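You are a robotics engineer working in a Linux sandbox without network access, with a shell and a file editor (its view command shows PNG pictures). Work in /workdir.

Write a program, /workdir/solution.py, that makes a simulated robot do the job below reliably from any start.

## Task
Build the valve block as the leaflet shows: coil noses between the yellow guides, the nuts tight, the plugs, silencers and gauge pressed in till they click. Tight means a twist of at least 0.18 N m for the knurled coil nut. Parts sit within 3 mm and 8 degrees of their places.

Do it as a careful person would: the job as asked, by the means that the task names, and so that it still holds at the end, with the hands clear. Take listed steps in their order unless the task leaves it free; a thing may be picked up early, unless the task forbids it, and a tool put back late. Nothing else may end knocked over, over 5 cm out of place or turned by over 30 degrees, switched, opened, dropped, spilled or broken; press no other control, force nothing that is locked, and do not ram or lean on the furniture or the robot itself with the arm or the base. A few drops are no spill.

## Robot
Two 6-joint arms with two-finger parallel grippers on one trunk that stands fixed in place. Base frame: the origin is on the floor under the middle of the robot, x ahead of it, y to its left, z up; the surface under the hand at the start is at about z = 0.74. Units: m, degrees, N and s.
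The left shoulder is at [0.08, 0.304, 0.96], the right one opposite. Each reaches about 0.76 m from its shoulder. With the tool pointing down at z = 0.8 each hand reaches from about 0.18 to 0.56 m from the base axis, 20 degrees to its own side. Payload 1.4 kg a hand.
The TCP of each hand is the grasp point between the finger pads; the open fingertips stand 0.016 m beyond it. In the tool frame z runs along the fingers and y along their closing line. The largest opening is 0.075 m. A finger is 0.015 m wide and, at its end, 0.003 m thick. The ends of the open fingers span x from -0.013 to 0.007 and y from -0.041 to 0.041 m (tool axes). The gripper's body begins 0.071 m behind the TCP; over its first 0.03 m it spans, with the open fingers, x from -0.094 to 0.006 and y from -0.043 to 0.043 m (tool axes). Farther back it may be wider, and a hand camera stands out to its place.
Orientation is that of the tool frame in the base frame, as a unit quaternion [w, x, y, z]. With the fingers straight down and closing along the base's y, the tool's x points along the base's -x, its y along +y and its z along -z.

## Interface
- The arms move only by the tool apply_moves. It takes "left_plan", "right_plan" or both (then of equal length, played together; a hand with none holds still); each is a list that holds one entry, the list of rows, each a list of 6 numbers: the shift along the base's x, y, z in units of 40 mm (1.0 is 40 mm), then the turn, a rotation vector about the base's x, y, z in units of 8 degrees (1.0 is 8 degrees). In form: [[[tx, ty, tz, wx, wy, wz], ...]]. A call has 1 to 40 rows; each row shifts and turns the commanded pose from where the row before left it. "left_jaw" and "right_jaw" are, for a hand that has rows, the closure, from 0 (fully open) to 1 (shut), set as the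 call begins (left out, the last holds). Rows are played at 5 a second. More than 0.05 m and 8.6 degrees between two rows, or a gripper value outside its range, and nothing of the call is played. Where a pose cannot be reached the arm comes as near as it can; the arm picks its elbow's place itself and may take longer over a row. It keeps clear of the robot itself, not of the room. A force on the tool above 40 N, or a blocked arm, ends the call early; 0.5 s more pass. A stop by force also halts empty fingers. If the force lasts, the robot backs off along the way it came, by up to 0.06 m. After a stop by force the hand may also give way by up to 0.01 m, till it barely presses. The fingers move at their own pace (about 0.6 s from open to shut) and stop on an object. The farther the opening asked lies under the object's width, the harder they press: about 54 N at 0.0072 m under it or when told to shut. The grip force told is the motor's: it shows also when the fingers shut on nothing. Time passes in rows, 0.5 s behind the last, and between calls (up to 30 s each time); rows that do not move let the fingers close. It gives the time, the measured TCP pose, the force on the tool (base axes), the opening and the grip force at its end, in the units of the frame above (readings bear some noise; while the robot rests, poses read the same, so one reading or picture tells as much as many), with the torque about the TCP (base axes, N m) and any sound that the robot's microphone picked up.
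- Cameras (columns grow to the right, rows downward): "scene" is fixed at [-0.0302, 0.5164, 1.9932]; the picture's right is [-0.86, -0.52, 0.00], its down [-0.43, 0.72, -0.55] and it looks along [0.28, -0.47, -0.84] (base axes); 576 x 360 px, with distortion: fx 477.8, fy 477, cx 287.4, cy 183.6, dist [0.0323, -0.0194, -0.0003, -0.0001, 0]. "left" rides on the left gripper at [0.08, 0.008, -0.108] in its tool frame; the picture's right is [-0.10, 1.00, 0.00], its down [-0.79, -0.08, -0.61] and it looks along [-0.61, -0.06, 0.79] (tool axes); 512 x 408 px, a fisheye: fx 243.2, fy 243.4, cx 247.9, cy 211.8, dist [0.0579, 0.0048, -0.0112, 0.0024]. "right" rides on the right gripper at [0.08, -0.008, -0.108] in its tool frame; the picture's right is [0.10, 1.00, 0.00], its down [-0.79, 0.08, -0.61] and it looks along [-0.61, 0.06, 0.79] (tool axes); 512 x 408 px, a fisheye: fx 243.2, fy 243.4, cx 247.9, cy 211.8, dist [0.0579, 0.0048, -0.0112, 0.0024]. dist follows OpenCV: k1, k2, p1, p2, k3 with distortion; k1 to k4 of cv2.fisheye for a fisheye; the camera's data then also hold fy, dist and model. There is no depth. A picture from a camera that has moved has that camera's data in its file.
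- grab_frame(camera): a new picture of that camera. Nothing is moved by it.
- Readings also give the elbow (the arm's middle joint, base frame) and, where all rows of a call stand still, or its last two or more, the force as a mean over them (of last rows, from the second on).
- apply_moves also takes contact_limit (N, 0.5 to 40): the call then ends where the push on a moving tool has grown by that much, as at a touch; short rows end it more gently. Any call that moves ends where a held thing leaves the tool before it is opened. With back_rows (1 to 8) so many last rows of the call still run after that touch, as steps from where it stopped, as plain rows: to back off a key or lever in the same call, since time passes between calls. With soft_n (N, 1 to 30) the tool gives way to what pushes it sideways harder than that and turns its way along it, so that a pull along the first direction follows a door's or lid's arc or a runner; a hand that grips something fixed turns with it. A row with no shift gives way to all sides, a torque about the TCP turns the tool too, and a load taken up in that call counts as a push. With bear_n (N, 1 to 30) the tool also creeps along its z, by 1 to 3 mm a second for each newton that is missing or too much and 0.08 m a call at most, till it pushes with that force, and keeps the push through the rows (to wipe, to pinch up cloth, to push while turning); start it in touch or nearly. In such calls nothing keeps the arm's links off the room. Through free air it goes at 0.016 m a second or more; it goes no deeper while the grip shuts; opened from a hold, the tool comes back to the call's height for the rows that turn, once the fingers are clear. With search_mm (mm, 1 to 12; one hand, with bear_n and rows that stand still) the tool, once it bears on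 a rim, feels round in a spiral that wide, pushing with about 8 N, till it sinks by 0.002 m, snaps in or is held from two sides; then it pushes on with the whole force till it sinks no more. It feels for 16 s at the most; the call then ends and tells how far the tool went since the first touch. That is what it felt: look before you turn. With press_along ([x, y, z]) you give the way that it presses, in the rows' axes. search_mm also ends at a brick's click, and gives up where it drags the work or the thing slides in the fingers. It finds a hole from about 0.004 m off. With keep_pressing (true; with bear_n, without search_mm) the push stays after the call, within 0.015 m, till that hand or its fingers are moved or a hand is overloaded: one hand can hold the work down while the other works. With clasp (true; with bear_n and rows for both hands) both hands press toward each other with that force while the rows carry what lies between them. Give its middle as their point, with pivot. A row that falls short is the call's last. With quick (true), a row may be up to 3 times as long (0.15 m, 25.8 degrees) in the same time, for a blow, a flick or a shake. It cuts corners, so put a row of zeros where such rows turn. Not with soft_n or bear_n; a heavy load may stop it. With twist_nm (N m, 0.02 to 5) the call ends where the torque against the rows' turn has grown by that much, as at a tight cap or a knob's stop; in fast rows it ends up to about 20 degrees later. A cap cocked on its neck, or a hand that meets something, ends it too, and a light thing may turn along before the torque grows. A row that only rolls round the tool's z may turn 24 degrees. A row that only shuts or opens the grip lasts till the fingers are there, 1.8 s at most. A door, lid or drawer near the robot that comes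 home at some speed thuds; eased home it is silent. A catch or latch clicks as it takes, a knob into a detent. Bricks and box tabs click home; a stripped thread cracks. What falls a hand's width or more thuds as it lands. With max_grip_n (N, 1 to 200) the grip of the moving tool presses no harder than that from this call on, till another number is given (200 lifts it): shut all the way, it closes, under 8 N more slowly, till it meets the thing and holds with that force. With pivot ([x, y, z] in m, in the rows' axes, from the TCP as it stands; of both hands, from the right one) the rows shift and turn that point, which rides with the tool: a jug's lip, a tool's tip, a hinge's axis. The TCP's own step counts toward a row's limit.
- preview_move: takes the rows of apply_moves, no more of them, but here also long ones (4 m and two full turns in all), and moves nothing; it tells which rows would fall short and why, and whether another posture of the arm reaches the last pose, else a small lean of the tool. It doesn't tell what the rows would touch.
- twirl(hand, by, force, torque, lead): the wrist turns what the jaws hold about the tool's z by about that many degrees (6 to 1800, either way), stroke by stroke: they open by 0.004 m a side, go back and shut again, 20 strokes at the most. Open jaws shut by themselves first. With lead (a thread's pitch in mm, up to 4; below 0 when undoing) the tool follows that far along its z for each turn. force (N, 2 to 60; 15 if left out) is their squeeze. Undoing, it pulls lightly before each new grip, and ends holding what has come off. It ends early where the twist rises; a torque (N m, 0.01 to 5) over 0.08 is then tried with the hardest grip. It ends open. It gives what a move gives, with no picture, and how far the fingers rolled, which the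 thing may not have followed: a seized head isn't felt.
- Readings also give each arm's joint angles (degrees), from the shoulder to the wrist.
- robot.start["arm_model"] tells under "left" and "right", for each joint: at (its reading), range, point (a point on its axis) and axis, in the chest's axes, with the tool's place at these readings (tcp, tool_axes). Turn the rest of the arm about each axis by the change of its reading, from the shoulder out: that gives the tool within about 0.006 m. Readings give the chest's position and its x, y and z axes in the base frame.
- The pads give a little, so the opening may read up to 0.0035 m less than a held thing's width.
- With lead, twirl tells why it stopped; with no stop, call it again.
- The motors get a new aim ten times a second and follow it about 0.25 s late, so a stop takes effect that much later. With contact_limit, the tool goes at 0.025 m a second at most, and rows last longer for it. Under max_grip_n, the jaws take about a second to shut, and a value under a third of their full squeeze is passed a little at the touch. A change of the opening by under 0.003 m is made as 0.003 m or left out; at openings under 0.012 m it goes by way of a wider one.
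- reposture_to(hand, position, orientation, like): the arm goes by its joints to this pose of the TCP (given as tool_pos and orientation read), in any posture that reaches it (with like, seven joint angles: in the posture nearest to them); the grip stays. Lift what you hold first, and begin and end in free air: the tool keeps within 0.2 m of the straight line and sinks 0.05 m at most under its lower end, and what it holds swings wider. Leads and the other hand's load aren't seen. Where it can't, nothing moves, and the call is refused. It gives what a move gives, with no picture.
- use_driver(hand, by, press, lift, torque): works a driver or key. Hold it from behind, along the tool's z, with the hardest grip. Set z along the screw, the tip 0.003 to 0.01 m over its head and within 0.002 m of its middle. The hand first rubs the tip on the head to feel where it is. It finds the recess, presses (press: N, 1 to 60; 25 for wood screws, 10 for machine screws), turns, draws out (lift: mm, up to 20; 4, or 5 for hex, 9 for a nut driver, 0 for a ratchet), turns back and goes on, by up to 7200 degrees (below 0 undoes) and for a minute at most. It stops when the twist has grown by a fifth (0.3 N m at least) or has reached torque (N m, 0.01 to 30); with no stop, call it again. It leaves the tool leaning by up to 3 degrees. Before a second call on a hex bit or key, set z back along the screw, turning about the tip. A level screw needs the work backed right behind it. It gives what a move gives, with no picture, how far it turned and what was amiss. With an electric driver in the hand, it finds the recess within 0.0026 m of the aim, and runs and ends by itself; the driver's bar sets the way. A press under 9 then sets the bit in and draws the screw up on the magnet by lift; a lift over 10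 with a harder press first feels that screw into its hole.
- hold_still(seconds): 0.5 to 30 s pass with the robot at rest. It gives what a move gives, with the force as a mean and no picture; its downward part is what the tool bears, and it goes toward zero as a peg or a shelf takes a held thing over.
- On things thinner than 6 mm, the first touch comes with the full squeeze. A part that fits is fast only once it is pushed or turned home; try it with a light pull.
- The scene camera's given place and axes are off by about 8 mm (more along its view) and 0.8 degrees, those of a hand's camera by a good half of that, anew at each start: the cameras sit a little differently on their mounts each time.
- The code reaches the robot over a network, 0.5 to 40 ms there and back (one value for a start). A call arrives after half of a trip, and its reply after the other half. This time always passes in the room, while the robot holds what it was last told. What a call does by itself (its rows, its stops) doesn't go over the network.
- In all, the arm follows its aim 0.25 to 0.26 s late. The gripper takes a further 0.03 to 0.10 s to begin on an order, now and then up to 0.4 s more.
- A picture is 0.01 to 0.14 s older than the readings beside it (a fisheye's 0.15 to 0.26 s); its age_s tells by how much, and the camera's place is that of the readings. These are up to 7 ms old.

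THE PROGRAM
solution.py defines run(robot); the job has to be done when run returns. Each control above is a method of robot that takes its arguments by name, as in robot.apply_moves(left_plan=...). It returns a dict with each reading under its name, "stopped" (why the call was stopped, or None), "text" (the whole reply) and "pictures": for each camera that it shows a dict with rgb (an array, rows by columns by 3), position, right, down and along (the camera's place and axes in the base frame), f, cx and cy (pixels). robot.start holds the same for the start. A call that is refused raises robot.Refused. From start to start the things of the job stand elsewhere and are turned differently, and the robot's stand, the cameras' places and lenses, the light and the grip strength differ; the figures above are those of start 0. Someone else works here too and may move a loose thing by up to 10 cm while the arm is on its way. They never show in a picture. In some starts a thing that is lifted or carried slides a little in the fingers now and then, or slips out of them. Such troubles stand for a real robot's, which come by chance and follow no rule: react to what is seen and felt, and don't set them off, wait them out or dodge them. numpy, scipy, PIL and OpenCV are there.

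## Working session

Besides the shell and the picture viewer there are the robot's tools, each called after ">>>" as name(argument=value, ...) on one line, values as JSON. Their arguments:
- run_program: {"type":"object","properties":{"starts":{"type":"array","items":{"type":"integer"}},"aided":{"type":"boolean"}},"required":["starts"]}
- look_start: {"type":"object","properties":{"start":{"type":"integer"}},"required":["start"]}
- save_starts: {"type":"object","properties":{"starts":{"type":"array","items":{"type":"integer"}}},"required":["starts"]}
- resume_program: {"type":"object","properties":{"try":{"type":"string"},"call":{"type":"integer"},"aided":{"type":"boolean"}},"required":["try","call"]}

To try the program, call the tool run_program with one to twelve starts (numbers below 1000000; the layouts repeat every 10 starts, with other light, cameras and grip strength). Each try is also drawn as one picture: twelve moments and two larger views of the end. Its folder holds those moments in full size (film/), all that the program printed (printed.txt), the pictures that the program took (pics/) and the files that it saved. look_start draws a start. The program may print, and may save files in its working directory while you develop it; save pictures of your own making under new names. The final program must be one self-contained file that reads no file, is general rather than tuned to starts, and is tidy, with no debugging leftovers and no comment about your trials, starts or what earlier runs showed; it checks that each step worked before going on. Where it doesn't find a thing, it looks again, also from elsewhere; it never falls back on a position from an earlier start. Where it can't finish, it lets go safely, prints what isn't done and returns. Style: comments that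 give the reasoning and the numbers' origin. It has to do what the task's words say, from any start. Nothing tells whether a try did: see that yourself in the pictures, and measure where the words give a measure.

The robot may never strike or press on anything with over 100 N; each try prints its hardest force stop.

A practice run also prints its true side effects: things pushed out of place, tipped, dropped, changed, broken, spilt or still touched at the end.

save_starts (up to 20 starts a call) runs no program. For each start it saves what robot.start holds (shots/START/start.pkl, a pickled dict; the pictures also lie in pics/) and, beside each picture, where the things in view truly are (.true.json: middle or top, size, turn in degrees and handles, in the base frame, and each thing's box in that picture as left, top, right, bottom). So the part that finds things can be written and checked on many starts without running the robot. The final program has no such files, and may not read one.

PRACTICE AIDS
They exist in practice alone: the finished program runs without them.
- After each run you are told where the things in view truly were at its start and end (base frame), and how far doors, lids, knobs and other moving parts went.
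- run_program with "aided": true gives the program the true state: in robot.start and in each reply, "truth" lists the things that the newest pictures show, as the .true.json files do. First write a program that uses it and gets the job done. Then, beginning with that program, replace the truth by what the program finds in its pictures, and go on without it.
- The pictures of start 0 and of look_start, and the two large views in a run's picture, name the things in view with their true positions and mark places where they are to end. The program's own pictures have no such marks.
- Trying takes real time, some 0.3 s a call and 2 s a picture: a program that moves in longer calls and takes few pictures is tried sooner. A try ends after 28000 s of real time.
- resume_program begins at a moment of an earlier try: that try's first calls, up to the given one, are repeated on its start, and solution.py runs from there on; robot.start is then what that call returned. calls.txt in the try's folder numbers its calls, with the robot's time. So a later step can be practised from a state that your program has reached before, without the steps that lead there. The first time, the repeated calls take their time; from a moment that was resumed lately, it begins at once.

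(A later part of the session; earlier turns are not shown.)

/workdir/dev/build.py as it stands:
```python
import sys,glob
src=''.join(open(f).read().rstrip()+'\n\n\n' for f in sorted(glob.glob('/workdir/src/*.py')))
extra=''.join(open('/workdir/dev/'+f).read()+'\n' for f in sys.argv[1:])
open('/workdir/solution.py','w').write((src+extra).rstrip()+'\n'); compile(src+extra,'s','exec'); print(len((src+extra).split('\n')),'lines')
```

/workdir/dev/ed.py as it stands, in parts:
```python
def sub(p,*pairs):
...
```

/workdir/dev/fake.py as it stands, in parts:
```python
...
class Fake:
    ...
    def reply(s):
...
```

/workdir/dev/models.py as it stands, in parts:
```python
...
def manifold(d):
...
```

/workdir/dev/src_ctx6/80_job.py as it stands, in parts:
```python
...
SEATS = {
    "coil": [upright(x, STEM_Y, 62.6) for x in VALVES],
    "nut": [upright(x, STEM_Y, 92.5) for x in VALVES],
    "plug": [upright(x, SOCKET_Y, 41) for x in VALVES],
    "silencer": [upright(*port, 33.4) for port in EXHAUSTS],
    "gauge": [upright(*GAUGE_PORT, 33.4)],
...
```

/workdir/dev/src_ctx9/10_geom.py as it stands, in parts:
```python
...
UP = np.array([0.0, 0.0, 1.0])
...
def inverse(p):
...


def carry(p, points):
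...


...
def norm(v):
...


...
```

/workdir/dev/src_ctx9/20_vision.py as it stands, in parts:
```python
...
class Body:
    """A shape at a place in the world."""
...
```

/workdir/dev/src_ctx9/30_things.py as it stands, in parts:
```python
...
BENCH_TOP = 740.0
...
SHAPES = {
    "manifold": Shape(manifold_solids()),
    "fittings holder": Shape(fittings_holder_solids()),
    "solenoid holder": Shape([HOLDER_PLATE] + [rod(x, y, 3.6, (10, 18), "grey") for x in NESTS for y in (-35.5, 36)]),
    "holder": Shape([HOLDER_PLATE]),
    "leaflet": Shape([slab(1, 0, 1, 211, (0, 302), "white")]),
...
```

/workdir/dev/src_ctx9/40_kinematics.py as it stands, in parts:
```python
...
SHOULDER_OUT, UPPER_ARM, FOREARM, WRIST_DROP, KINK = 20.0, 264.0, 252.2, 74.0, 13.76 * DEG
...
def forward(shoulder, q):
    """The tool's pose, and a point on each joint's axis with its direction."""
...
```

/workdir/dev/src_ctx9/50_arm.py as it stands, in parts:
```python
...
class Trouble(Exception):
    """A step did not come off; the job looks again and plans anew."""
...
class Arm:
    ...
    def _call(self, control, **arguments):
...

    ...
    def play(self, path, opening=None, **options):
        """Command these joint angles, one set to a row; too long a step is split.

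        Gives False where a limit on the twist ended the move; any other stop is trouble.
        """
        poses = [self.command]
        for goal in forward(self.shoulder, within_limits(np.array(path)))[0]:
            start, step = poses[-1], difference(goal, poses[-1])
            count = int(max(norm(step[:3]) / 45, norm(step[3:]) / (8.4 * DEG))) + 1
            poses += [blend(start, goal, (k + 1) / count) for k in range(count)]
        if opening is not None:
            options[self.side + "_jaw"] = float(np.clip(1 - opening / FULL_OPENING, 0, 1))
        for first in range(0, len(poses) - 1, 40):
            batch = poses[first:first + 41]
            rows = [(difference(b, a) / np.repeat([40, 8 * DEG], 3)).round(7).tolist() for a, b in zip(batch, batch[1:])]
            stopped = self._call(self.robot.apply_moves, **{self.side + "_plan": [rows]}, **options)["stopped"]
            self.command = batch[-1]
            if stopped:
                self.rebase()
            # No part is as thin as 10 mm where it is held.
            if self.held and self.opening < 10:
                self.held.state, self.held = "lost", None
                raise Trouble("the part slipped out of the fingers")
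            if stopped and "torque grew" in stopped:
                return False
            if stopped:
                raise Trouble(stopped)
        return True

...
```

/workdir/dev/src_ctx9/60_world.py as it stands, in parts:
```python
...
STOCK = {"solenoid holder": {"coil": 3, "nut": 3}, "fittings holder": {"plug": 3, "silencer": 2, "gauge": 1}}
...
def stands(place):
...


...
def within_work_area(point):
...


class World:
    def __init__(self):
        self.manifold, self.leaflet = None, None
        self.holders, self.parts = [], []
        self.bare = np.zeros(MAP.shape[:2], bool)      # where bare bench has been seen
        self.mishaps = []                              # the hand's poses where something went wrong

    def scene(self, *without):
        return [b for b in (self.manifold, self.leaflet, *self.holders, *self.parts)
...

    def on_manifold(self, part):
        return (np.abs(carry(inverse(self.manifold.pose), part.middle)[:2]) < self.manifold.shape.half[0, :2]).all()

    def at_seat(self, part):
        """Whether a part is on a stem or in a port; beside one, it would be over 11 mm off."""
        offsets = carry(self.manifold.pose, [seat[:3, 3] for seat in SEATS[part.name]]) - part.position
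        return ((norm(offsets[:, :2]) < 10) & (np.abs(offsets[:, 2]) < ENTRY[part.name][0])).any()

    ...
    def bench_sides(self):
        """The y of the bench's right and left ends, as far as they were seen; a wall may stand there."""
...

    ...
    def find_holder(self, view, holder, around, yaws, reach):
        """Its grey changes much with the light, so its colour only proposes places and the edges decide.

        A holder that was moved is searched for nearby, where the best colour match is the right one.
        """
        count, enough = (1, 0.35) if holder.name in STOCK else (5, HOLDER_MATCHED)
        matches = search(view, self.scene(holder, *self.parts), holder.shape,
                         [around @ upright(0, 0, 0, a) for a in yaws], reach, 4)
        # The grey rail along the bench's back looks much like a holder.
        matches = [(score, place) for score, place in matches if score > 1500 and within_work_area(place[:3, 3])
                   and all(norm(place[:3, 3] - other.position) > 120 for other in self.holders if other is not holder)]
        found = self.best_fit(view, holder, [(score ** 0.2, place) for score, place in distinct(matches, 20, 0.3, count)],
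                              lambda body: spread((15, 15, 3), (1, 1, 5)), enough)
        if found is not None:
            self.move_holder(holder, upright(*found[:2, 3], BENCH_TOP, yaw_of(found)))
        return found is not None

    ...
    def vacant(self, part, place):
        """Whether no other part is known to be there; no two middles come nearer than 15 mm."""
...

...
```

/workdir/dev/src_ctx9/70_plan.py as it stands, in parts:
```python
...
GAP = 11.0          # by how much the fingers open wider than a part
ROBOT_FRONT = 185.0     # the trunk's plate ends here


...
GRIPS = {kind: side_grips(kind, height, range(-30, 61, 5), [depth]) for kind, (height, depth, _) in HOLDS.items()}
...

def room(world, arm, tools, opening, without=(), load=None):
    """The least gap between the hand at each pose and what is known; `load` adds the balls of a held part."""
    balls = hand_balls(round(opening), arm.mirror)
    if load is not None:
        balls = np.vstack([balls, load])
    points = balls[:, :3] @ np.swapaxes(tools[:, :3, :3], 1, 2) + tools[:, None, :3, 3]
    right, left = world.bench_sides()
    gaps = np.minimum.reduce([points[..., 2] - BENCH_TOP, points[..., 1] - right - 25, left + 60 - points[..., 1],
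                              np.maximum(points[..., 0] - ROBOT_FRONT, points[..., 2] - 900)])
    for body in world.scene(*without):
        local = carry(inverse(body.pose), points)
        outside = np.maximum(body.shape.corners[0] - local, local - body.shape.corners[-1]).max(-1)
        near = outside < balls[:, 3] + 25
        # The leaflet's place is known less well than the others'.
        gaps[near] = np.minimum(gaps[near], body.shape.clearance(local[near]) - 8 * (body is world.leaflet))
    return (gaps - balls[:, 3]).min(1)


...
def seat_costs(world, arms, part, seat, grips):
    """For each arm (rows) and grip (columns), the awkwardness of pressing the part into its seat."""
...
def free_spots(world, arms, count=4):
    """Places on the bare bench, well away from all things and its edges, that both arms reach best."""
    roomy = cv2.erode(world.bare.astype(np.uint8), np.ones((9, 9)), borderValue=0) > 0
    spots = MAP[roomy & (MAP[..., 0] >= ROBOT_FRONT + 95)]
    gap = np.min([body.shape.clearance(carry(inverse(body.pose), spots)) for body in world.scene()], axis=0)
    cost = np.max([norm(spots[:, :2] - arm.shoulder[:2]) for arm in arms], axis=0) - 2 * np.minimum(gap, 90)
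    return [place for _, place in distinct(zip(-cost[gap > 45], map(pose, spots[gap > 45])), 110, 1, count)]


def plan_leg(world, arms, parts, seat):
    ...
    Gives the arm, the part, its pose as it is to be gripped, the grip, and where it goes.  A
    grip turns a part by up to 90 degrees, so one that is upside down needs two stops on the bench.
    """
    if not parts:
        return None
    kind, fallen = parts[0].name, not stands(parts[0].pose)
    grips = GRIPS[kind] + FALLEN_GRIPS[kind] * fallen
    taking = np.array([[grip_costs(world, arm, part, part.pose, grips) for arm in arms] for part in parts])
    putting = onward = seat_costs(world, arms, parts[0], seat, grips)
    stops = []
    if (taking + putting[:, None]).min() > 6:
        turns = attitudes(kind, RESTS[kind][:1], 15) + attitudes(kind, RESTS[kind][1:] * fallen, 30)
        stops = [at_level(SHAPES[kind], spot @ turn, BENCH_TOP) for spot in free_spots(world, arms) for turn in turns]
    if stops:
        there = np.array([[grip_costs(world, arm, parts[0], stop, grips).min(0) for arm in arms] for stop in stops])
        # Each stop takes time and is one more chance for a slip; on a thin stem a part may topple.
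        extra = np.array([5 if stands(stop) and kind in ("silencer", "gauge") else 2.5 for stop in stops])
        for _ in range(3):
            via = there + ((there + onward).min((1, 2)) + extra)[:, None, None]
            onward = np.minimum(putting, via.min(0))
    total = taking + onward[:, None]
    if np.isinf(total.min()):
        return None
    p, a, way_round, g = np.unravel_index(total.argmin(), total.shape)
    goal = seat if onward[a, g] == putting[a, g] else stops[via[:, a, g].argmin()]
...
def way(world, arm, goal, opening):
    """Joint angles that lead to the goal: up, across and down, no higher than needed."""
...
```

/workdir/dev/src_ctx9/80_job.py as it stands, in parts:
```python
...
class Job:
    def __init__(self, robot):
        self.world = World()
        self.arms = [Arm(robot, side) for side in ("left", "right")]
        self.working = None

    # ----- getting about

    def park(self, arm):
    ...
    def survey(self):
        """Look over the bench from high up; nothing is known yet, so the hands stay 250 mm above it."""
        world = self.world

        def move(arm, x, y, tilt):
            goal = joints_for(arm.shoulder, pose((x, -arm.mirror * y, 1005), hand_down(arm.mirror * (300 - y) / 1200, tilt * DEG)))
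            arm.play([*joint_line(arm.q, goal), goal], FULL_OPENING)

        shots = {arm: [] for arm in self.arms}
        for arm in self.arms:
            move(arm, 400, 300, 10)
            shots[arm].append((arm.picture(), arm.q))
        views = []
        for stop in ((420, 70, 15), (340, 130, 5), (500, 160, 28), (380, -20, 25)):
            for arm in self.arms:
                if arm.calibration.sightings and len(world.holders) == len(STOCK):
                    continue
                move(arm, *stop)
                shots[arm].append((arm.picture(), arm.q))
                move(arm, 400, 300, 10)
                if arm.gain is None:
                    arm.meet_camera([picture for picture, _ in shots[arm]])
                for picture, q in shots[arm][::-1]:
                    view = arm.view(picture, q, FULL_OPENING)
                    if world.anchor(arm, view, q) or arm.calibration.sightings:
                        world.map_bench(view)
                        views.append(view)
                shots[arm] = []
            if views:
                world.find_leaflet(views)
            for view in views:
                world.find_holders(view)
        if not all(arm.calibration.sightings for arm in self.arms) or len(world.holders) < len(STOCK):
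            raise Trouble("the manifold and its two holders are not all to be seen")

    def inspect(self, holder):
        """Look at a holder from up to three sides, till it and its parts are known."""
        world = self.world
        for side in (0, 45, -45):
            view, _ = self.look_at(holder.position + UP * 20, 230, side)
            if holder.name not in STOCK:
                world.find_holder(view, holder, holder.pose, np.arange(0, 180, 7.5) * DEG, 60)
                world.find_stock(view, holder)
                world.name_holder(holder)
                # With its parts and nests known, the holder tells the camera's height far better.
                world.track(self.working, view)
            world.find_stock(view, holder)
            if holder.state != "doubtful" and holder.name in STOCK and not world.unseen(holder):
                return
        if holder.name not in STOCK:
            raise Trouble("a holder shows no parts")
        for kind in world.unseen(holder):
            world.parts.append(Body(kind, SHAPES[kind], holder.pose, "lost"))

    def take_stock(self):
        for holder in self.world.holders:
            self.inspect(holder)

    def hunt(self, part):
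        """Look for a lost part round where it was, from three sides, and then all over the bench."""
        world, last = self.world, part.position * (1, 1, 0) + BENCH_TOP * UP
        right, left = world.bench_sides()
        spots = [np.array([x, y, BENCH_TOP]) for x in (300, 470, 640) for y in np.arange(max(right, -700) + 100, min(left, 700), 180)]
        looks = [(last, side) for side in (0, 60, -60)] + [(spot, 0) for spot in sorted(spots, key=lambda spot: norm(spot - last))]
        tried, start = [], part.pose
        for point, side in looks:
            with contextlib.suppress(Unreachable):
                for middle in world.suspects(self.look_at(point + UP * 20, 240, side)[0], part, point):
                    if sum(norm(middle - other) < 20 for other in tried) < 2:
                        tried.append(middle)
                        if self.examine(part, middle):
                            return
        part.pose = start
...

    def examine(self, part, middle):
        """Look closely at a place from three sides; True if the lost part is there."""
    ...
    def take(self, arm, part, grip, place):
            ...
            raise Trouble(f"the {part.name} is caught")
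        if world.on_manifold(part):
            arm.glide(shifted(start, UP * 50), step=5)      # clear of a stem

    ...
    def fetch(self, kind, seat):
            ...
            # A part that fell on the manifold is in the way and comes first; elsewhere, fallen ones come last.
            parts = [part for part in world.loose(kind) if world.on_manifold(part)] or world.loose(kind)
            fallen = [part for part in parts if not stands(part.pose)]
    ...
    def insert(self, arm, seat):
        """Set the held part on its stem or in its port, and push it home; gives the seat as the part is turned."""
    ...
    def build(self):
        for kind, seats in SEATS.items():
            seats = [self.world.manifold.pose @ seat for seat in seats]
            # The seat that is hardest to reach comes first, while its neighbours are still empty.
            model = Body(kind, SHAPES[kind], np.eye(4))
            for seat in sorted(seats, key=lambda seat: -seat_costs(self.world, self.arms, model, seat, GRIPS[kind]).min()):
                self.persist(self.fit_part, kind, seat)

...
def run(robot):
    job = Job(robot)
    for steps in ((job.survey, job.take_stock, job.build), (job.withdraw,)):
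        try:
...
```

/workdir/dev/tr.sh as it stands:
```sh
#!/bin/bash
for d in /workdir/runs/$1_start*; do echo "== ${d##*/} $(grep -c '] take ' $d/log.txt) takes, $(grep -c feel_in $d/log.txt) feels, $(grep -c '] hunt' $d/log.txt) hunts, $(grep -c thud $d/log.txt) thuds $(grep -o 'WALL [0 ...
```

```bash
cd /workdir && cat dev/ed.py && python3 - <<'E'
import sys; sys.path.insert(0,'dev')
from ed import sub
sub('src/50_arm.py','''            stopped = self._call(self.robot.apply_moves, **{self.side + "_plan": [rows]}, **options)["stopped"]
            self.command = batch[-1]
''','''            reply = self._call(self.robot.apply_moves, **{self.side + "_plan": [rows]}, **options)
            # A row that falls short ends the call too.
            stopped = reply["stopped"] or "out of reach" * ("out of reach" in reply["text"])
            self.command = batch[-1]
''')
sub('src/70_plan.py','''ROBOT_FRONT = 185.0     # the trunk's plate ends here
''','''# The trunk's plate ends at this x and z, and an upper arm is this thick, by where preview_move finds the body in the way.
PLATE_FRONT, PLATE_TOP, LINK_RADIUS = 161.0, 851.0, 40.0
''','''def room(world, arm, tools, opening, without=(), load=None):
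''','''def placed(balls, tools):
    return balls[:, :3] @ np.swapaxes(tools[:, :3, :3], 1, 2) + tools[:, None, :3, 3]


def off_the_body(arm, tools, balls):
    """The balls' distances from the robot itself, which its controller reckons from the readings."""
    readings, joints, _ = forward(arm.shoulder, arm.calibration.joints(tools))
    points, root, link = placed(balls, readings), joints[:, 1:2], joints[:, 2:3] - joints[:, 1:2]
    along = np.clip(((points - root) * link).sum(-1, keepdims=True) / UPPER_ARM ** 2, 0, 1)
    return np.minimum(norm(points - root - along * link) - LINK_RADIUS,
                      np.maximum(points[..., 0] - PLATE_FRONT, points[..., 2] - PLATE_TOP))


def room(world, arm, tools, opening, without=(), load=None):
''','''    points = balls[:, :3] @ np.swapaxes(tools[:, :3, :3], 1, 2) + tools[:, None, :3, 3]
    right, left = world.bench_sides()
    gaps = np.minimum.reduce([points[..., 2] - BENCH_TOP, points[..., 1] - right - 25, left + 60 - points[..., 1],
                              np.maximum(points[..., 0] - ROBOT_FRONT, points[..., 2] - 900)])
''','''    points = placed(balls, tools)
    right, left = world.bench_sides()
    gaps = np.minimum.reduce([points[..., 2] - BENCH_TOP, points[..., 1] - right - 25, left + 60 - points[..., 1],
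                              off_the_body(arm, tools, balls) - 20])
''','MAP[..., 0] >= ROBOT_FRONT + 95','MAP[..., 0] >= PLATE_FRONT + 119',
'''    putting = onward = seat_costs(world, arms, parts[0], seat, grips)
''','''    # In the very fingertips a part's place is some millimetres in doubt, so one that can stand is stood up first.
    spindly = kind in ("silencer", "gauge")
    doubt = 5 * (np.arange(len(grips)) >= len(GRIPS[kind])) * (not spindly)
    putting = onward = seat_costs(world, arms, parts[0], seat, grips) + doubt
''','''5 if stands(stop) and kind in ("silencer", "gauge") else 2.5''','''5 if stands(stop) and spindly else 2.5''')
sub('src/60_world.py','''        self.mishaps = []                              # the hand's poses where something went wrong
''','''        self.mishaps = []                              # the hand's poses where something went wrong
        self.decoys = []                               # things that were taken for a holder
''','''        # The grey rail along the bench's back looks much like a holder.
        matches = [(score, place) for score, place in matches if score > 1500 and within_work_area(place[:3, 3])
                   and all(norm(place[:3, 3] - other.position) > 120 for other in self.holders if other is not holder)]
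''','''        # The grey rail along the bench's back and the manifold's plate look much like a holder.
        matches = [(score, place) for score, place in matches if score > 1500 and within_work_area(place[:3, 3])
                   and not self.over_manifold(place[:3, 3], 45)
                   and all(norm(place[:3, 3] - other.position) > 120 for other in self.holders if other is not holder)
                   and all(norm(place[:3, 3] - other.position) > 40 for other in self.decoys)]
''','''    def on_manifold(self, part):
        return (np.abs(carry(inverse(self.manifold.pose), part.middle)[:2]) < self.manifold.shape.half[0, :2]).all()
''','''    def over_manifold(self, point, margin=0):
        return (np.abs(carry(inverse(self.manifold.pose), point)[:2]) < self.manifold.shape.half[0, :2] + margin).all()
''')
sub('src/80_job.py','if world.on_manifold(part):\n            arm.glide','if world.over_manifold(part.middle):\n            arm.glide',
'if world.on_manifold(part)]','if world.over_manifold(part.middle)]',
'''        """Look over the bench from high up; nothing is known yet, so the hands stay 250 mm above it."""
        world = self.world

        def move(arm, x, y, tilt):
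''','''        """Look over the bench from high up; nothing is known yet, so the hands stay 250 mm above it."""
        world, self.working = self.world, None
        # Each repeat looks from somewhat elsewhere.
        aside = next(self.detours)

        def move(arm, x, y, tilt):
''','''                move(arm, *stop)
''','''                move(arm, *np.add(stop, aside))
''','''        self.working = None

    # ----- getting about''','''        self.working = None
        self.detours = itertools.cycle([(0, 0, 0), (-30, 60, 0), (0, 200, 5), (-50, 270, 0)])

    # ----- getting about''',
'''        if holder.name not in STOCK:
            raise Trouble("a holder shows no parts")
''','''        if holder.name not in STOCK:
            world.holders.remove(holder)
            world.decoys.append(holder)
            raise Trouble("what was taken for a holder shows no parts")
''','''    def take_stock(self):
        for holder in self.world.holders:
            self.inspect(holder)
''','''    def take_stock(self):
        if len(self.world.holders) < len(STOCK) or not all(arm.calibration.sightings for arm in self.arms):
            self.survey()
        for holder in self.world.holders:
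            self.inspect(holder)
''','''        """Look for a lost part round where it was, from three sides, and then all over the bench."""
        world, last = self.world, part.position * (1, 1, 0) + BENCH_TOP * UP
''','''        """Look for a lost part on a seat under it, then round where it was, from three sides, and then all over the bench."""
        world, last, start = self.world, part.position * (1, 1, 0) + BENCH_TOP * UP, part.pose
        for seat in world.seats(part.name):
            if norm(seat[:2, 3] - last[:2]) < 25 and world.vacant(part, seat):
                with contextlib.suppress(Unreachable):
                    if self.examine(part, seat[:3, 3] + UP * (part.shape.height / 2 + 4)):
                        return
''','''        tried, start = [], part.pose
''','''        tried = []
''','''        for kind, seats in SEATS.items():
            seats = [self.world.manifold.pose @ seat for seat in seats]
            # The seat that is hardest to reach comes first, while its neighbours are still empty.
            model = Body(kind, SHAPES[kind], np.eye(4))
            for seat in sorted(seats, key=lambda seat: -seat_costs(self.world, self.arms, model, seat, GRIPS[kind]).min()):
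''','''        world = self.world
        for kind in SEATS:
            # The seat that is hardest to reach comes first, while its neighbours are still empty.
            model = Body(kind, SHAPES[kind], np.eye(4))
            for seat in sorted(world.seats(kind), key=lambda seat: -seat_costs(world, self.arms, model, seat, GRIPS[kind]).min()):
''','''((job.survey, job.take_stock, job.build), (job.withdraw,))''','''((job.take_stock, job.build), (job.withdraw,))''','else 3)','else 5)')
sub('src/60_world.py','''    def at_seat(self, part):
        """Whether a part is on a stem or in a port; beside one, it would be over 11 mm off."""
        offsets = carry(self.manifold.pose, [seat[:3, 3] for seat in SEATS[part.name]]) - part.position
''','''    def seats(self, kind):
        return self.manifold.pose @ np.array(SEATS[kind])

    def at_seat(self, part):
        """Whether a part is on a stem or in a port; beside one, it would be over 11 mm off."""
        offsets = self.seats(part.name)[:, :3, 3] - part.position
''')
E
grep -n "on_manifold\|ROBOT_FRONT" src/* dev/*.py | head; cat dev/x8.py; cat dev/t43.py | head -50
```

```text
def sub(p,*pairs):
    if isinstance(pairs[0],str): pairs=list(zip(pairs[::2],pairs[1::2]))
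    p='/workdir/'+p; s=open(p).read()
    for a,b in pairs:
        assert s.count(a)==1,(p,a,s.count(a)); s=s.replace(a,b)
    open(p,'w').write(s)
_run=run; _init=Job.__init__
def _keep(s,r): CTX['job']=s; _init(s,r)
Job.__init__=_keep
def run(robot):
    try: _run(Spy(robot))
    except Exception: L(traceback.format_exc()); print(traceback.format_exc()[-300:])
    n=sum(p.state=='home' for p in CTX['job'].world.parts); L('DONE',n); print('home',n); dump()
from lib import *
class FA(Arm):
    def __init__(s,side,sh,d): s.side=side; s.shoulder=sh; s.mirror=1 if side=='right' else -1; s.calibration=Calibration(sh,d['mount']); s.calibration.__dict__.update(d); s.held=None; s.gain=None; s.opening=75
def load(n):
    bare,B,A=pickle.load(open(f'/tmp/w{n}.pkl','rb')); W=World(); W.bare=bare
    U=[Body(n,SHAPES[n],p,st) for n,p,st in B]
    W.manifold=U[0]; W.leaflet=next((b for b in U if b.name=='leaflet'),None); W.holders=[b for b in U if 'holder' in b.name]; W.parts=[b for b in U if b.name in HOLDS]
    J=Job.__new__(Job); J.world=W; J.arms=[FA(*a) for a in A]; J.working=None
    return J
def legs(J,kind,seat):
    W=J.world; txt=kind[:2]+':'
    for k in range(5):
        plan=plan_leg(W,J.arms,W.loose(kind),seat)
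        if plan is None: return txt+'NONE',None
        a,part,place,g,goal=plan; txt+=f'{a.side[0]}{g.tilt:.0f}'+('w' if g.width>40 else '')+('' if goal is seat else f'>({goal[0,3]:.0f},{goal[1,3]:.0f},{lean_of(goal)/DEG:.0f})'); part.pose=goal
        if goal is seat: break
    return txt,part
if __name__=='__main__':
  for s in sys.argv[1:]:
    J=load(s); W=J.world; t0=time.time(); out=[]; worst=0
    for kind,seats in SEATS.items():
        seats=[W.manifold.pose@x for x in seats]; model=Body(kind,SHAPES[kind],np.eye(4))
        for seat in sorted(seats,key=lambda seat:-seat_costs(W,J.arms,model,seat,GRIPS[kind]).min()):
            t1=time.time(); txt,part=legs(J,kind,seat); worst=max(worst,time.time()-t1)
            if kind=='nut':
                try: a,t=J.strokes(part,seat); txt+=f'[{a.side[0]}{len(t)}@{np.arccos(-t[0][2,2])/DEG:.0f}]'
                except Trouble: txt+='[NONE]'
            part.state='home'; out.append(txt)
    print(s,' '.join(out),round(time.time()-t0),round(worst))
```

```bash
cd /workdir && python3 - <<'E'
import sys; sys.path.insert(0,'dev')
from ed import sub
sub('src/80_job.py','[(0, 0, 0), (-30, 60, 0), (0, 200, 5), (-50, 270, 0)]','[(0, 0, 0), (-30, 60, 0), (0, 190, 5)]',
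'''            raise Trouble("the manifold and its two holders are not all to be seen")''','''            world.decoys.clear()
            raise Trouble("the manifold and its two holders are not all to be seen")''')
E
cd dev; (python3 t43.py 10 11 12 13 14 & python3 t43.py 15 16 18 19; wait) 2>&1 | cut -c1-260
```

```text
15 co:l45 co:l40 co:l35 nu:l45[l12@50] nu:l35[r13@40] nu:l30[r18@30] pl:r45 pl:r30 pl:r20 si:r5 si:r5 ga:r0>(280,0,0)l50 13 2
16 co:l20w>(310,0,0)r10 co:r50w co:l50 nu:r35[r31@5] nu:l30[r33@20] nu:r35[r32@10] pl:r10 pl:r5 pl:r5 si:r10 si:r5 ga:r15 25 4
18 co:r30 co:r30 co:r35 nu:r0[r33@15] nu:r0[r31@0] nu:r-5[r32@5] pl:r10 pl:r5 pl:r5 si:r5 si:r5 ga:r15 12 1
19 co:r40w co:l25>(310,10,0)r10 co:l25>(310,10,0)r10 nu:r30[r29@10] nu:l-5>(310,10,0)r0[r32@10] nu:l-5>(310,10,0)r0[r31@0] pl:r20 pl:r15 pl:r20 si:r30 si:r30 ga:r35 25 5
10 co:r35 co:r40 co:r50 nu:r-5[r32@10] nu:r-15[r33@15] nu:r-25[r30@0] pl:r10 pl:r10 pl:r5 si:r20 si:r20 ga:r15 14 2
11 co:l30>(300,110,0)l25 co:l50>(290,0,0)l15 co:l50>(290,0,0)l10 nu:l-5[l19@25] nu:l0[l29@10] nu:l0[l30@0] pl:l40 pl:l40 pl:r-5>(290,0,0)l20 si:l35 si:l45 ga:r25 22 4
12 co:r50 co:l50w co:l40w nu:r25[r31@0] nu:l-20[r33@15] nu:r30[r32@10] pl:r5 pl:r5 pl:r5 si:r20 si:r15 ga:r15 14 2
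13 co:l30>(290,110,0)l25 co:l50>(390,10,0)l15 co:l50>(390,10,0)l15 nu:l-10[l18@30] nu:l-5[l29@10] nu:l0[l30@5] pl:r40 pl:l40 pl:r-5>(280,0,0)l25 si:l35 si:l50 ga:r25 21 4
14 co:l45 co:l40 co:l50 nu:l40[r11@45] nu:l40[r15@40] nu:l-5>(280,0,0)r-5[r20@25] pl:r35 pl:r25 pl:r15 si:r25 si:r25 ga:r50>(280,0,0)l45 15 4
```

```bash
cd /workdir && python3 dev/build.py log.py x8.py
```

```text
2271 lines
```

>>> run_program(starts=[30,31,32,33,34,35,36,37,38,39], aided=true)

```text
start 30: the program ran to its end; ended at 1133 s after 507 calls; force stops 0; side effects: none; picture: runs/021_start30/film.png
truly, at the start (base frame, m): valve manifold middle [0.448, -0.192, 0.791], turned 7.0 degrees; solenoid coil middle [0.538, 0.142, 0.765], turned -73.0 degrees; solenoid coil middle [0.555, 0.085, 0.765], turned -73.0 degrees; solenoid coil middle [0.572, 0.027, 0.765], turned -73.0 degrees; knurled coil nut middle [0.474, 0.123, 0.758], turned -73.0 degrees; knurled coil nut middle [0.492, 0.066, 0.758], turned -73.0 degrees; knurled coil nut middle [0.509, 0.023, 0.759], turned 107.0 degrees; indicator plug middle [0.455, -0.372, 0.764], turned -90.0 degrees; indicator plug middle [0.445, -0.417, 0.764], turned -118.0 degrees; indicator plug middle [0.443, -0.496, 0.764], turned 96.0 degrees; silencer middle [0.521, -0.372, 0.773], turned -90.0 degrees; silencer middle [0.522, -0.432, 0.773], turned -90.0 degrees; pressure gauge middle [0.522, -0.492, 0.771], turned -90.0 degrees; fittings holder middle [0.492, -0.432, 0.752], turned -90.0 degrees; solenoid holder middle [0.526, 0.076, 0.749], turned -73.0 degrees
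truly, at the end (base frame, m): valve manifold middle [0.448, -0.192, 0.791], turned 7.0 degrees; solenoid coil middle [0.388, -0.18, 0.817], turned 7.0 degrees; solenoid coil middle [0.503, -0.165, 0.817], turned 7.0 degrees; solenoid coil middle [0.445, -0.173, 0.817], turned 7.0 degrees; knurled coil nut middle [0.502, -0.159, 0.84], turned -41.0 degrees; knurled coil nut middle [0.445, -0.166, 0.84], turned -32.0 degrees; knurled coil nut middle [0.387, -0.174, 0.84], turned -105.0 degrees; indicator plug middle [0.395, -0.237, 0.795], turned -172.0 degrees; indicator plug middle [0.51, -0.223, 0.795], turned 7.0 degrees; indicator plug middle [0.452, -0.23, 0.794], turned -172.0 degrees; silencer middle [0.564, -0.174, 0.796], turned -112.0 degrees; silencer middle [0.559, -0.134, 0.796], turned -32.0 degrees; pressure gauge middle [0.328, -0.186, 0.794], turned -69.0 degrees; solenoid holder middle [0.526, 0.076, 0.749], turned -73.0 degrees; fittings holder middle [0.492, -0.432, 0.752], turned -90.0 degrees
home 12

start 31: the program ran to its end; ended at 1558 s after 729 calls; force stops 0; side effects: none; picture: runs/021_start31/film.png
truly, at the start (base frame, m): valve manifold middle [0.53, 0.104, 0.791], turned 99.0 degrees; solenoid coil middle [0.598, 0.462, 0.765], turned -70.0 degrees; solenoid coil middle [0.618, 0.406, 0.765], turned -70.0 degrees; solenoid coil middle [0.639, 0.349, 0.765], turned -70.0 degrees; knurled coil nut middle [0.541, 0.462, 0.758], turned -47.0 degrees; knurled coil nut middle [0.556, 0.383, 0.758], turned -70.0 degrees; knurled coil nut middle [0.577, 0.327, 0.758], turned -70.0 degrees; indicator plug middle [0.435, -0.125, 0.764], turned -74.0 degrees; indicator plug middle [0.452, -0.182, 0.764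], turned -74.0 degrees; indicator plug middle [0.469, -0.24, 0.764], turned -74.0 degrees; silencer middle [0.498, -0.106, 0.773], turned -74.0 degrees; silencer middle [0.515, -0.163, 0.773], turned -74.0 degrees; pressure gauge middle [0.532, -0.221, 0.771], turned -74.0 degrees; fittings holder middle [0.486, -0.172, 0.752], turned -74.0 degrees; solenoid holder middle [0.59, 0.396, 0.749], turned -70.0 degrees
truly, at the end (base frame, m): valve manifold middle [0.53, 0.104, 0.791], turned 99.0 degrees; solenoid coil middle [0.502, 0.158, 0.817], turned 98.0 degrees; solenoid coil middle [0.51, 0.1, 0.817], turned 98.0 degrees; solenoid coil middle [0.52, 0.043, 0.817], turned 101.0 degrees; knurled coil nut middle [0.496, 0.157, 0.84], turned 106.0 degrees; knurled coil nut middle [0.513, 0.042, 0.84], turned 96.0 degrees; knurled coil nut middle [0.504, 0.1, 0.84], turned 104.0 degrees; indicator plug middle [0.576, 0.052, 0.795], turned -82.0 degrees; indicator plug middle [0.568, 0.11, 0.795], turned -82.0 degrees; indicator plug middle [0.559, 0.167, 0.795], turned -80.0 degrees; silencer middle [0.509, 0.22, 0.796], turned -126.0 degrees; silencer middle [0.47, 0.214, 0.796], turned -179.0 degrees; pressure gauge middle [0.526, -0.016, 0.794], turned 23.0 degrees; fittings holder middle [0.486, -0.172, 0.752], turned -73.0 degrees
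home 12

start 32: the program ran to its end; ended at 1340 s after 578 calls; force stops 0; side effects: none; picture: runs/021_start32/film.png
truly, at the start (base frame, m): valve manifold middle [0.439, -0.182, 0.791], turned -2.0 degrees; solenoid coil middle [0.453, 0.282, 0.765], turned -66.0 degrees; solenoid coil middle [0.477, 0.227, 0.765], turned -66.0 degrees; solenoid coil middle [0.502, 0.172, 0.765], turned -66.0 degrees; knurled coil nut middle [0.393, 0.255, 0.758], turned -66.0 degrees; knurled coil nut middle [0.403, 0.189, 0.758], turned 56.0 degrees; knurled coil nut middle [0.425, 0.133, 0.758], turned 112.0 degrees; indicator plug middle [0.432, -0.316, 0.764], turned -80.0 degrees; indicator plug middle [0.442, -0.375, 0.764], turned -80.0 degrees; indicator plug middle [0.452, -0.434, 0.764], turned -80.0 degrees; silencer middle [0.497, -0.305, 0.773], turned -80.0 degrees; silencer middle [0.507, -0.364, 0.773], turned -80.0 degrees; pressure gauge middle [0.517, -0.423, 0.771], turned -80.0 degrees; solenoid holder middle [0.45, 0.215, 0.749], turned -66.0 degrees; fittings holder middle [0.477, -0.369, 0.752], turned -80.0 degrees
truly, at the end (base frame, m): valve manifold middle [0.439, -0.182, 0.791], turned -2.0 degrees; solenoid coil middle [0.382, -0.16, 0.817], turned -2.0 degrees; solenoid coil middle [0.439, -0.161, 0.817], turned -2.0 degrees; solenoid coil middle [0.497, -0.165, 0.817], turned -2.0 degrees; knurled coil nut middle [0.382, -0.153, 0.84], turned -120.0 degrees; knurled coil nut middle [0.498, -0.158, 0.84], turned 74.0 degrees; knurled coil nut middle [0.44, -0.156, 0.84], turned 49.0 degrees; indicator plug middle [0.379, -0.217, 0.794], turned -3.0 degrees; indicator plug middle [0.495, -0.222, 0.794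], turned -2.0 degrees; indicator plug middle [0.437, -0.22, 0.794], turned -2.0 degrees; silencer middle [0.558, -0.144, 0.796], turned -134.0 degrees; silencer middle [0.557, -0.184, 0.796], turned -65.0 degrees; pressure gauge middle [0.322, -0.155, 0.794], turned 67.0 degrees; solenoid holder middle [0.449, 0.215, 0.749], turned -66.0 degrees; fittings holder middle [0.477, -0.369, 0.752], turned -80.0 degrees
home 12

start 33: the program ran to its end; ended at 1937 s after 958 calls; force stops 0; side effects: none; picture: runs/021_start33/film.png
truly, at the start (base frame, m): valve manifold middle [0.548, 0.109, 0.791], turned 94.0 degrees; solenoid coil middle [0.649, 0.446, 0.765], turned -103.0 degrees; solenoid coil middle [0.636, 0.388, 0.765], turned -103.0 degrees; solenoid coil middle [0.622, 0.329, 0.765], turned -103.0 degrees; knurled coil nut middle [0.564, 0.447, 0.758], turned -176.0 degrees; knurled coil nut middle [0.571, 0.403, 0.758], turned -103.0 degrees; knurled coil nut middle [0.558, 0.344, 0.758], turned -103.0 degrees; indicator plug middle [0.443, -0.126, 0.764], turned -77.0 degrees; indicator plug middle [0.441, -0.204, 0.764], turned 158.0 degrees; indicator plug middle [0.469, -0.243, 0.764], turned -77.0 degrees; silencer middle [0.507, -0.112, 0.773], turned -77.0 degrees; silencer middle [0.521, -0.17, 0.773], turned -77.0 degrees; pressure gauge middle [0.534, -0.229, 0.771], turned -77.0 degrees; fittings holder middle [0.491, -0.177, 0.752], turned -77.0 degrees
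truly, at the end (base frame, m): valve manifold middle [0.548, 0.109, 0.791], turned 94.0 degrees; solenoid coil middle [0.529, 0.108, 0.817], turned 94.0 degrees; solenoid coil middle [0.524, 0.166, 0.817], turned 93.0 degrees; solenoid coil middle [0.533, 0.049, 0.817], turned 96.0 degrees; knurled coil nut middle [0.519, 0.165, 0.84], turned 166.0 degrees; knurled coil nut middle [0.526, 0.049, 0.84], turned -161.0 degrees; knurled coil nut middle [0.522, 0.107, 0.84], turned 3.0 degrees; indicator plug middle [0.586, 0.112, 0.794], turned -86.0 degrees; indicator plug middle [0.59, 0.053, 0.795], turned 94.0 degrees; indicator plug middle [0.582, 0.169, 0.795], turned 94.0 degrees; silencer middle [0.538, 0.226, 0.796], turned -107.0 degrees; silencer middle [0.498, 0.224, 0.796], turned -27.0 degrees; pressure gauge middle [0.534, -0.01, 0.794], turned -14.0 degrees; fittings holder middle [0.492, -0.176, 0.752], turned -77.0 degrees; solenoid holder middle [0.606, 0.395, 0.749], turned -103.0 degrees
home 12

start 34: the program ran to its end; ended at 1546 s after 707 calls; force stops 0; side effects: none; picture: runs/021_start34/film.png
truly, at the start (base frame, m): valve manifold middle [0.546, -0.014, 0.791], turned -127.0 degrees; solenoid coil middle [0.544, 0.328, 0.765], turned -158.0 degrees; solenoid coil middle [0.523, 0.284, 0.765], turned -122.0 degrees; solenoid coil middle [0.491, 0.233, 0.765], turned -122.0 degrees; knurled coil nut middle [0.499, 0.369, 0.758], turned -122.0 degrees; knurled coil nut middle [0.448, 0.321, 0.758], turned 79.0 degrees; knurled coil nut middle [0.435, 0.268, 0.758], turned -122.0 degrees; indicator plug middle [0.561, -0.243, 0.764], turned -99.0 degrees; indicator plug middle [0.552, -0.302, 0.764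], turned -99.0 degrees; indicator plug middle [0.543, -0.361, 0.764], turned -99.0 degrees; silencer middle [0.627, -0.253, 0.773], turned -99.0 degrees; silencer middle [0.617, -0.313, 0.773], turned -99.0 degrees; pressure gauge middle [0.608, -0.372, 0.771], turned -99.0 degrees; solenoid holder middle [0.498, 0.299, 0.749], turned -122.0 degrees; fittings holder middle [0.588, -0.308, 0.752], turned -99.0 degrees
truly, at the end (base frame, m): valve manifold middle [0.546, -0.014, 0.791], turned -127.0 degrees; solenoid coil middle [0.527, -0.072, 0.817], turned -127.0 degrees; solenoid coil middle [0.563, -0.026, 0.817], turned -125.0 degrees; solenoid coil middle [0.597, 0.02, 0.817], turned -129.0 degrees; knurled coil nut middle [0.602, 0.017, 0.84], turned -175.0 degrees; knurled coil nut middle [0.567, -0.03, 0.84], turned -20.0 degrees; knurled coil nut middle [0.681, -0.115, 0.748], turned 70.0 degrees; indicator plug middle [0.561, -0.243, 0.764], turned -99.0 degrees; indicator plug middle [0.552, -0.302, 0.764], turned -99.0 degrees; indicator plug middle [0.543, -0.361, 0.764], turned -99.0 degrees; silencer middle [0.627, -0.253, 0.773], turned -99.0 degrees; silencer middle [0.617, -0.313, 0.773], turned -99.0 degrees; pressure gauge middle [0.608, -0.372, 0.771], turned -99.0 degrees; solenoid holder middle [0.497, 0.3, 0.749], turned -122.0 degrees; fittings holder middle [0.588, -0.308, 0.752], turned -99.0 degrees
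Giving up: a step failed again and again
Not done: 1 of 3 nuts.
Not done: 3 of 3 plugs.
Not done: 2 of 2 silencers.
Not done: 1 of 1 gauges.
home 5

start 35: the program ran to its end; ended at 1952 s after 993 calls; force stops 0; side effects: none; picture: runs/021_start35/film.png
truly, at the start (base frame, m): valve manifold middle [0.557, 0.02, 0.791], turned -144.0 degrees; solenoid coil middle [0.531, 0.372, 0.765], turned -64.0 degrees; solenoid coil middle [0.557, 0.318, 0.765], turned -64.0 degrees; solenoid coil middle [0.583, 0.264, 0.765], turned -64.0 degrees; knurled coil nut middle [0.471, 0.344, 0.758], turned -64.0 degrees; knurled coil nut middle [0.497, 0.29, 0.758], turned -64.0 degrees; knurled coil nut middle [0.499, 0.243, 0.758], turned 47.0 degrees; indicator plug middle [0.443, -0.22, 0.764], turned -100.0 degrees; indicator plug middle [0.423, -0.259, 0.764], turned 97.0 degrees; indicator plug middle [0.421, -0.338, 0.764], turned -100.0 degrees; silencer middle [0.508, -0.232, 0.773], turned -100.0 degrees; silencer middle [0.497, -0.291, 0.773], turned -100.0 degrees; pressure gauge middle [0.486, -0.35, 0.771], turned -100.0 degrees; fittings holder middle [0.467, -0.285, 0.752], turned -100.0 degrees; solenoid holder middle [0.53, 0.305, 0.749], turned -64.0 degrees
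truly, at the end (base frame, m): valve manifold middle [0.557, 0.02, 0.791], turned -144.0 degrees; solenoid coil middle [0.523, -0.03, 0.817], turned -141.0 degrees; solenoid coil middle [0.616, 0.039, 0.817], turned -141.0 degrees; solenoid coil middle [0.569, 0.004, 0.817], turned -143.0 degrees; knurled coil nut middle [0.526, -0.035, 0.84], turned -70.0 degrees; knurled coil nut middle [0.573, -0.001, 0.84], turned -103.0 degrees; knurled coil nut middle [0.619, 0.034, 0.84], turned 112.0 degrees; indicator plug middle [0.488, 0.016, 0.794], turned -144.0 degrees; indicator plug middle [0.581, 0.085, 0.794], turned 36.0 degrees; indicator plug middle [0.535, 0.05, 0.794], turned -143.0 degrees; silencer middle [0.464, -0.052, 0.796], turned 45.0 degrees; silencer middle [0.488, -0.085, 0.796], turned -23.0 degrees; pressure gauge middle [0.665, 0.072, 0.794], turned -133.0 degrees; fittings holder middle [0.467, -0.285, 0.752], turned -100.0 degrees; solenoid holder middle [0.529, 0.305, 0.749], turned -64.0 degrees
home 12

start 36: the program ran to its end; ended at 1348 s after 597 calls; force stops 0; side effects: none; picture: runs/021_start36/film.png
truly, at the start (base frame, m): valve manifold middle [0.454, -0.18, 0.791], turned 157.0 degrees; solenoid coil middle [0.565, 0.172, 0.765], turned -59.0 degrees; solenoid coil middle [0.586, 0.11, 0.765], turned -116.0 degrees; solenoid coil middle [0.627, 0.069, 0.765], turned -59.0 degrees; knurled coil nut middle [0.514, 0.153, 0.759], turned -87.0 degrees; knurled coil nut middle [0.539, 0.087, 0.758], turned -59.0 degrees; knurled coil nut middle [0.57, 0.035, 0.758], turned -59.0 degrees; indicator plug middle [0.442, -0.346, 0.764], turned 161.0 degrees; indicator plug middle [0.425, -0.403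, 0.764], turned -89.0 degrees; indicator plug middle [0.426, -0.463, 0.764], turned -89.0 degrees; silencer middle [0.489, -0.342, 0.773], turned -89.0 degrees; silencer middle [0.489, -0.386, 0.773], turned -47.0 degrees; pressure gauge middle [0.492, -0.462, 0.771], turned -89.0 degrees; fittings holder middle [0.461, -0.403, 0.752], turned -89.0 degrees
truly, at the end (base frame, m): valve manifold middle [0.454, -0.18, 0.791], turned 157.0 degrees; solenoid coil middle [0.5, -0.221, 0.817], turned 157.0 degrees; solenoid coil middle [0.393, -0.176, 0.817], turned 158.0 degrees; solenoid coil middle [0.446, -0.198, 0.817], turned 157.0 degrees; knurled coil nut middle [0.391, -0.181, 0.84], turned -38.0 degrees; knurled coil nut middle [0.444, -0.204, 0.84], turned -51.0 degrees; knurled coil nut middle [0.498, -0.226, 0.84], turned -39.0 degrees; indicator plug middle [0.522, -0.167, 0.795], turned 157.0 degrees; indicator plug middle [0.469, -0.145, 0.794], turned -22.0 degrees; indicator plug middle [0.415, -0.122, 0.794], turned -22.0 degrees; silencer middle [0.329, -0.174, 0.796], turned -98.0 degrees; silencer middle [0.344, -0.137, 0.796], turned 163.0 degrees; pressure gauge middle [0.555, -0.245, 0.794], turned -2.0 degrees; fittings holder middle [0.46, -0.403, 0.752], turned -89.0 degrees; solenoid holder middle [0.57, 0.105, 0.749], turned -59.0 degrees
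home 12

start 37: the program ran to its end; ended at 1788 s after 934 calls; force stops 0; side effects: none; picture: runs/021_start37/film.png
truly, at the start (base frame, m): valve manifold middle [0.585, 0.125, 0.791], turned -167.0 degrees; solenoid coil middle [0.599, 0.459, 0.765], turned -114.0 degrees; solenoid coil middle [0.575, 0.404, 0.765], turned -114.0 degrees; solenoid coil middle [0.55, 0.35, 0.765], turned -114.0 degrees; knurled coil nut middle [0.523, 0.483, 0.758], turned -18.0 degrees; knurled coil nut middle [0.514, 0.431, 0.758], turned -114.0 degrees; knurled coil nut middle [0.49, 0.376, 0.758], turned -114.0 degrees; indicator plug middle [0.522, -0.077, 0.764], turned -118.0 degrees; indicator plug middle [0.493, -0.13, 0.764], turned -118.0 degrees; indicator plug middle [0.465, -0.183, 0.764], turned -118.0 degrees; silencer middle [0.58, -0.109, 0.773], turned -118.0 degrees; silencer middle [0.558, -0.177, 0.773], turned -102.0 degrees; pressure gauge middle [0.523, -0.214, 0.771], turned -118.0 degrees; solenoid holder middle [0.547, 0.417, 0.749], turned -114.0 degrees; fittings holder middle [0.525, -0.147, 0.752], turned -118.0 degrees
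truly, at the end (base frame, m): valve manifold middle [0.585, 0.125, 0.791], turned -167.0 degrees; solenoid coil middle [0.533, 0.092, 0.817], turned -167.0 degrees; solenoid coil middle [0.589, 0.106, 0.817], turned -167.0 degrees; solenoid coil middle [0.646, 0.119, 0.817], turned -165.0 degrees; knurled coil nut middle [0.534, 0.086, 0.84], turned -67.0 degrees; knurled coil nut middle [0.591, 0.1, 0.84], turned 176.0 degrees; knurled coil nut middle [0.647, 0.113, 0.84], turned -169.0 degrees; indicator plug middle [0.576, 0.162, 0.795], turned -168.0 degrees; indicator plug middle [0.519, 0.149, 0.794], turned -167.0 degrees; indicator plug middle [0.632, 0.175, 0.795], turned -167.0 degrees; silencer middle [0.471, 0.095, 0.796], turned -105.0 degrees; silencer middle [0.48, 0.056, 0.796], turned -19.0 degrees; pressure gauge middle [0.705, 0.13, 0.794], turned -124.0 degrees; fittings holder middle [0.525, -0.147, 0.752], turned -118.0 degrees; solenoid holder middle [0.547, 0.417, 0.749], turned -114.0 degrees
home 12

start 38: the program ran to its end; ended at 1225 s after 539 calls; force stops 0; side effects: none; picture: runs/021_start38/film.png
truly, at the start (base frame, m): valve manifold middle [0.404, -0.239, 0.791], turned -179.0 degrees; solenoid coil middle [0.447, 0.153, 0.765], turned -53.0 degrees; solenoid coil middle [0.483, 0.105, 0.765], turned -53.0 degrees; solenoid coil middle [0.521, 0.036, 0.765], turned 81.0 degrees; knurled coil nut middle [0.394, 0.113, 0.758], turned -53.0 degrees; knurled coil nut middle [0.432, 0.052, 0.759], turned 114.0 degrees; knurled coil nut middle [0.467, 0.018, 0.758], turned -53.0 degrees; indicator plug middle [0.367, -0.372, 0.764], turned -79.0 degrees; indicator plug middle [0.356, -0.417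, 0.764], turned 15.0 degrees; indicator plug middle [0.389, -0.49, 0.764], turned -79.0 degrees; silencer middle [0.432, -0.36, 0.773], turned -79.0 degrees; silencer middle [0.443, -0.419, 0.773], turned -79.0 degrees; pressure gauge middle [0.454, -0.478, 0.771], turned -79.0 degrees; fittings holder middle [0.413, -0.425, 0.752], turned -79.0 degrees; solenoid holder middle [0.459, 0.087, 0.749], turned -53.0 degrees
truly, at the end (base frame, m): valve manifold middle [0.404, -0.239, 0.791], turned -179.0 degrees; solenoid coil middle [0.404, -0.259, 0.817], turned -179.0 degrees; solenoid coil middle [0.462, -0.257, 0.817], turned -179.0 degrees; solenoid coil middle [0.346, -0.26, 0.817], turned -179.0 degrees; knurled coil nut middle [0.463, -0.264, 0.84], turned -152.0 degrees; knurled coil nut middle [0.347, -0.266, 0.84], turned -115.0 degrees; knurled coil nut middle [0.405, -0.265, 0.84], turned -128.0 degrees; indicator plug middle [0.404, -0.201, 0.795], turned 1.0 degrees; indicator plug middle [0.461, -0.2, 0.794], turned -179.0 degrees; indicator plug middle [0.345, -0.202, 0.795], turned 1.0 degrees; silencer middle [0.286, -0.244, 0.796], turned -81.0 degrees; silencer middle [0.287, -0.284, 0.796], turned 119.0 degrees; pressure gauge middle [0.523, -0.259, 0.794], turned -124.0 degrees; fittings holder middle [0.413, -0.425, 0.752], turned -79.0 degrees; solenoid holder middle [0.459, 0.087, 0.749], turned -53.0 degrees
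home 12

start 39: the program ran to its end; ended at 1393 s after 623 calls; force stops 0; side effects: none; picture: runs/021_start39/film.png
truly, at the start (base frame, m): valve manifold middle [0.5, -0.156, 0.791], turned 158.0 degrees; solenoid coil middle [0.572, 0.2, 0.765], turned -102.0 degrees; solenoid coil middle [0.559, 0.142, 0.765], turned -102.0 degrees; solenoid coil middle [0.546, 0.083, 0.765], turned -102.0 degrees; knurled coil nut middle [0.507, 0.214, 0.758], turned -102.0 degrees; knurled coil nut middle [0.494, 0.156, 0.758], turned -102.0 degrees; knurled coil nut middle [0.49, 0.112, 0.758], turned 72.0 degrees; indicator plug middle [0.574, -0.334, 0.764], turned -89.0 degrees; indicator plug middle [0.574, -0.394, 0.764], turned -89.0 degrees; indicator plug middle [0.575, -0.454, 0.764], turned -89.0 degrees; silencer middle [0.64, -0.333, 0.773], turned -89.0 degrees; silencer middle [0.64, -0.393, 0.773], turned -89.0 degrees; pressure gauge middle [0.641, -0.453, 0.771], turned -89.0 degrees; solenoid holder middle [0.529, 0.148, 0.749], turned -102.0 degrees; fittings holder middle [0.61, -0.393, 0.752], turned -89.0 degrees
truly, at the end (base frame, m): valve manifold middle [0.5, -0.156, 0.791], turned 158.0 degrees; solenoid coil middle [0.438, -0.153, 0.817], turned 158.0 degrees; solenoid coil middle [0.492, -0.175, 0.817], turned 158.0 degrees; solenoid coil middle [0.546, -0.196, 0.817], turned 158.0 degrees; knurled coil nut middle [0.436, -0.159, 0.84], turned -179.0 degrees; knurled coil nut middle [0.49, -0.18, 0.84], turned 32.0 degrees; knurled coil nut middle [0.544, -0.202, 0.84], turned 76.0 degrees; indicator plug middle [0.514, -0.121, 0.795], turned -22.0 degrees; indicator plug middle [0.459, -0.099,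 0.795], turned -23.0 degrees; indicator plug middle [0.567, -0.142, 0.795], turned -22.0 degrees; silencer middle [0.374, -0.152, 0.796], turned -43.0 degrees; silencer middle [0.389, -0.115, 0.796], turned -64.0 degrees; pressure gauge middle [0.601, -0.221, 0.794], turned -73.0 degrees; solenoid holder middle [0.529, 0.148, 0.749], turned -102.0 degrees
home 12
```

```bash
cd /workdir && dev/tr.sh 021
```

```text
== 021_start30 12 takes, 0 feels, 0 hunts, 0 thuds WALL 1992
== 021_start31 17 takes, 3 feels, 1 hunts, 0 thuds WALL 2604
[651 1402] the silencer does not click 
== 021_start32 12 takes, 4 feels, 0 hunts, 0 thuds WALL 2298
== 021_start33 18 takes, 4 feels, 0 hunts, 0 thuds WALL 3253
[372 756] a holder has been moved 
[432 856] the fingers missed the nut 
[913 1845] the gauge is no longer there 
== 021_start34 8 takes, 0 feels, 12 hunts, 1 thuds WALL 2621
[544 1015] the part slipped out of the fingers 
   x2
[616 1187] no grip brings a nut to its place 
   x10
[706 1516] a step failed again and again 
== 021_start35 15 takes, 4 feels, 1 hunts, 0 thuds WALL 3122
[111 286] the coil does not go down 
[137 359] the coil is caught 
== 021_start36 15 takes, 0 feels, 0 hunts, 0 thuds WALL 2294
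== 021_start37 12 takes, 2 feels, 0 hunts, 0 thuds WALL 3050
== 021_start38 12 takes, 1 feels, 0 hunts, 0 thuds WALL 2149
== 021_start39 15 takes, 1 feels, 0 hunts, 0 thuds WALL 2345
```

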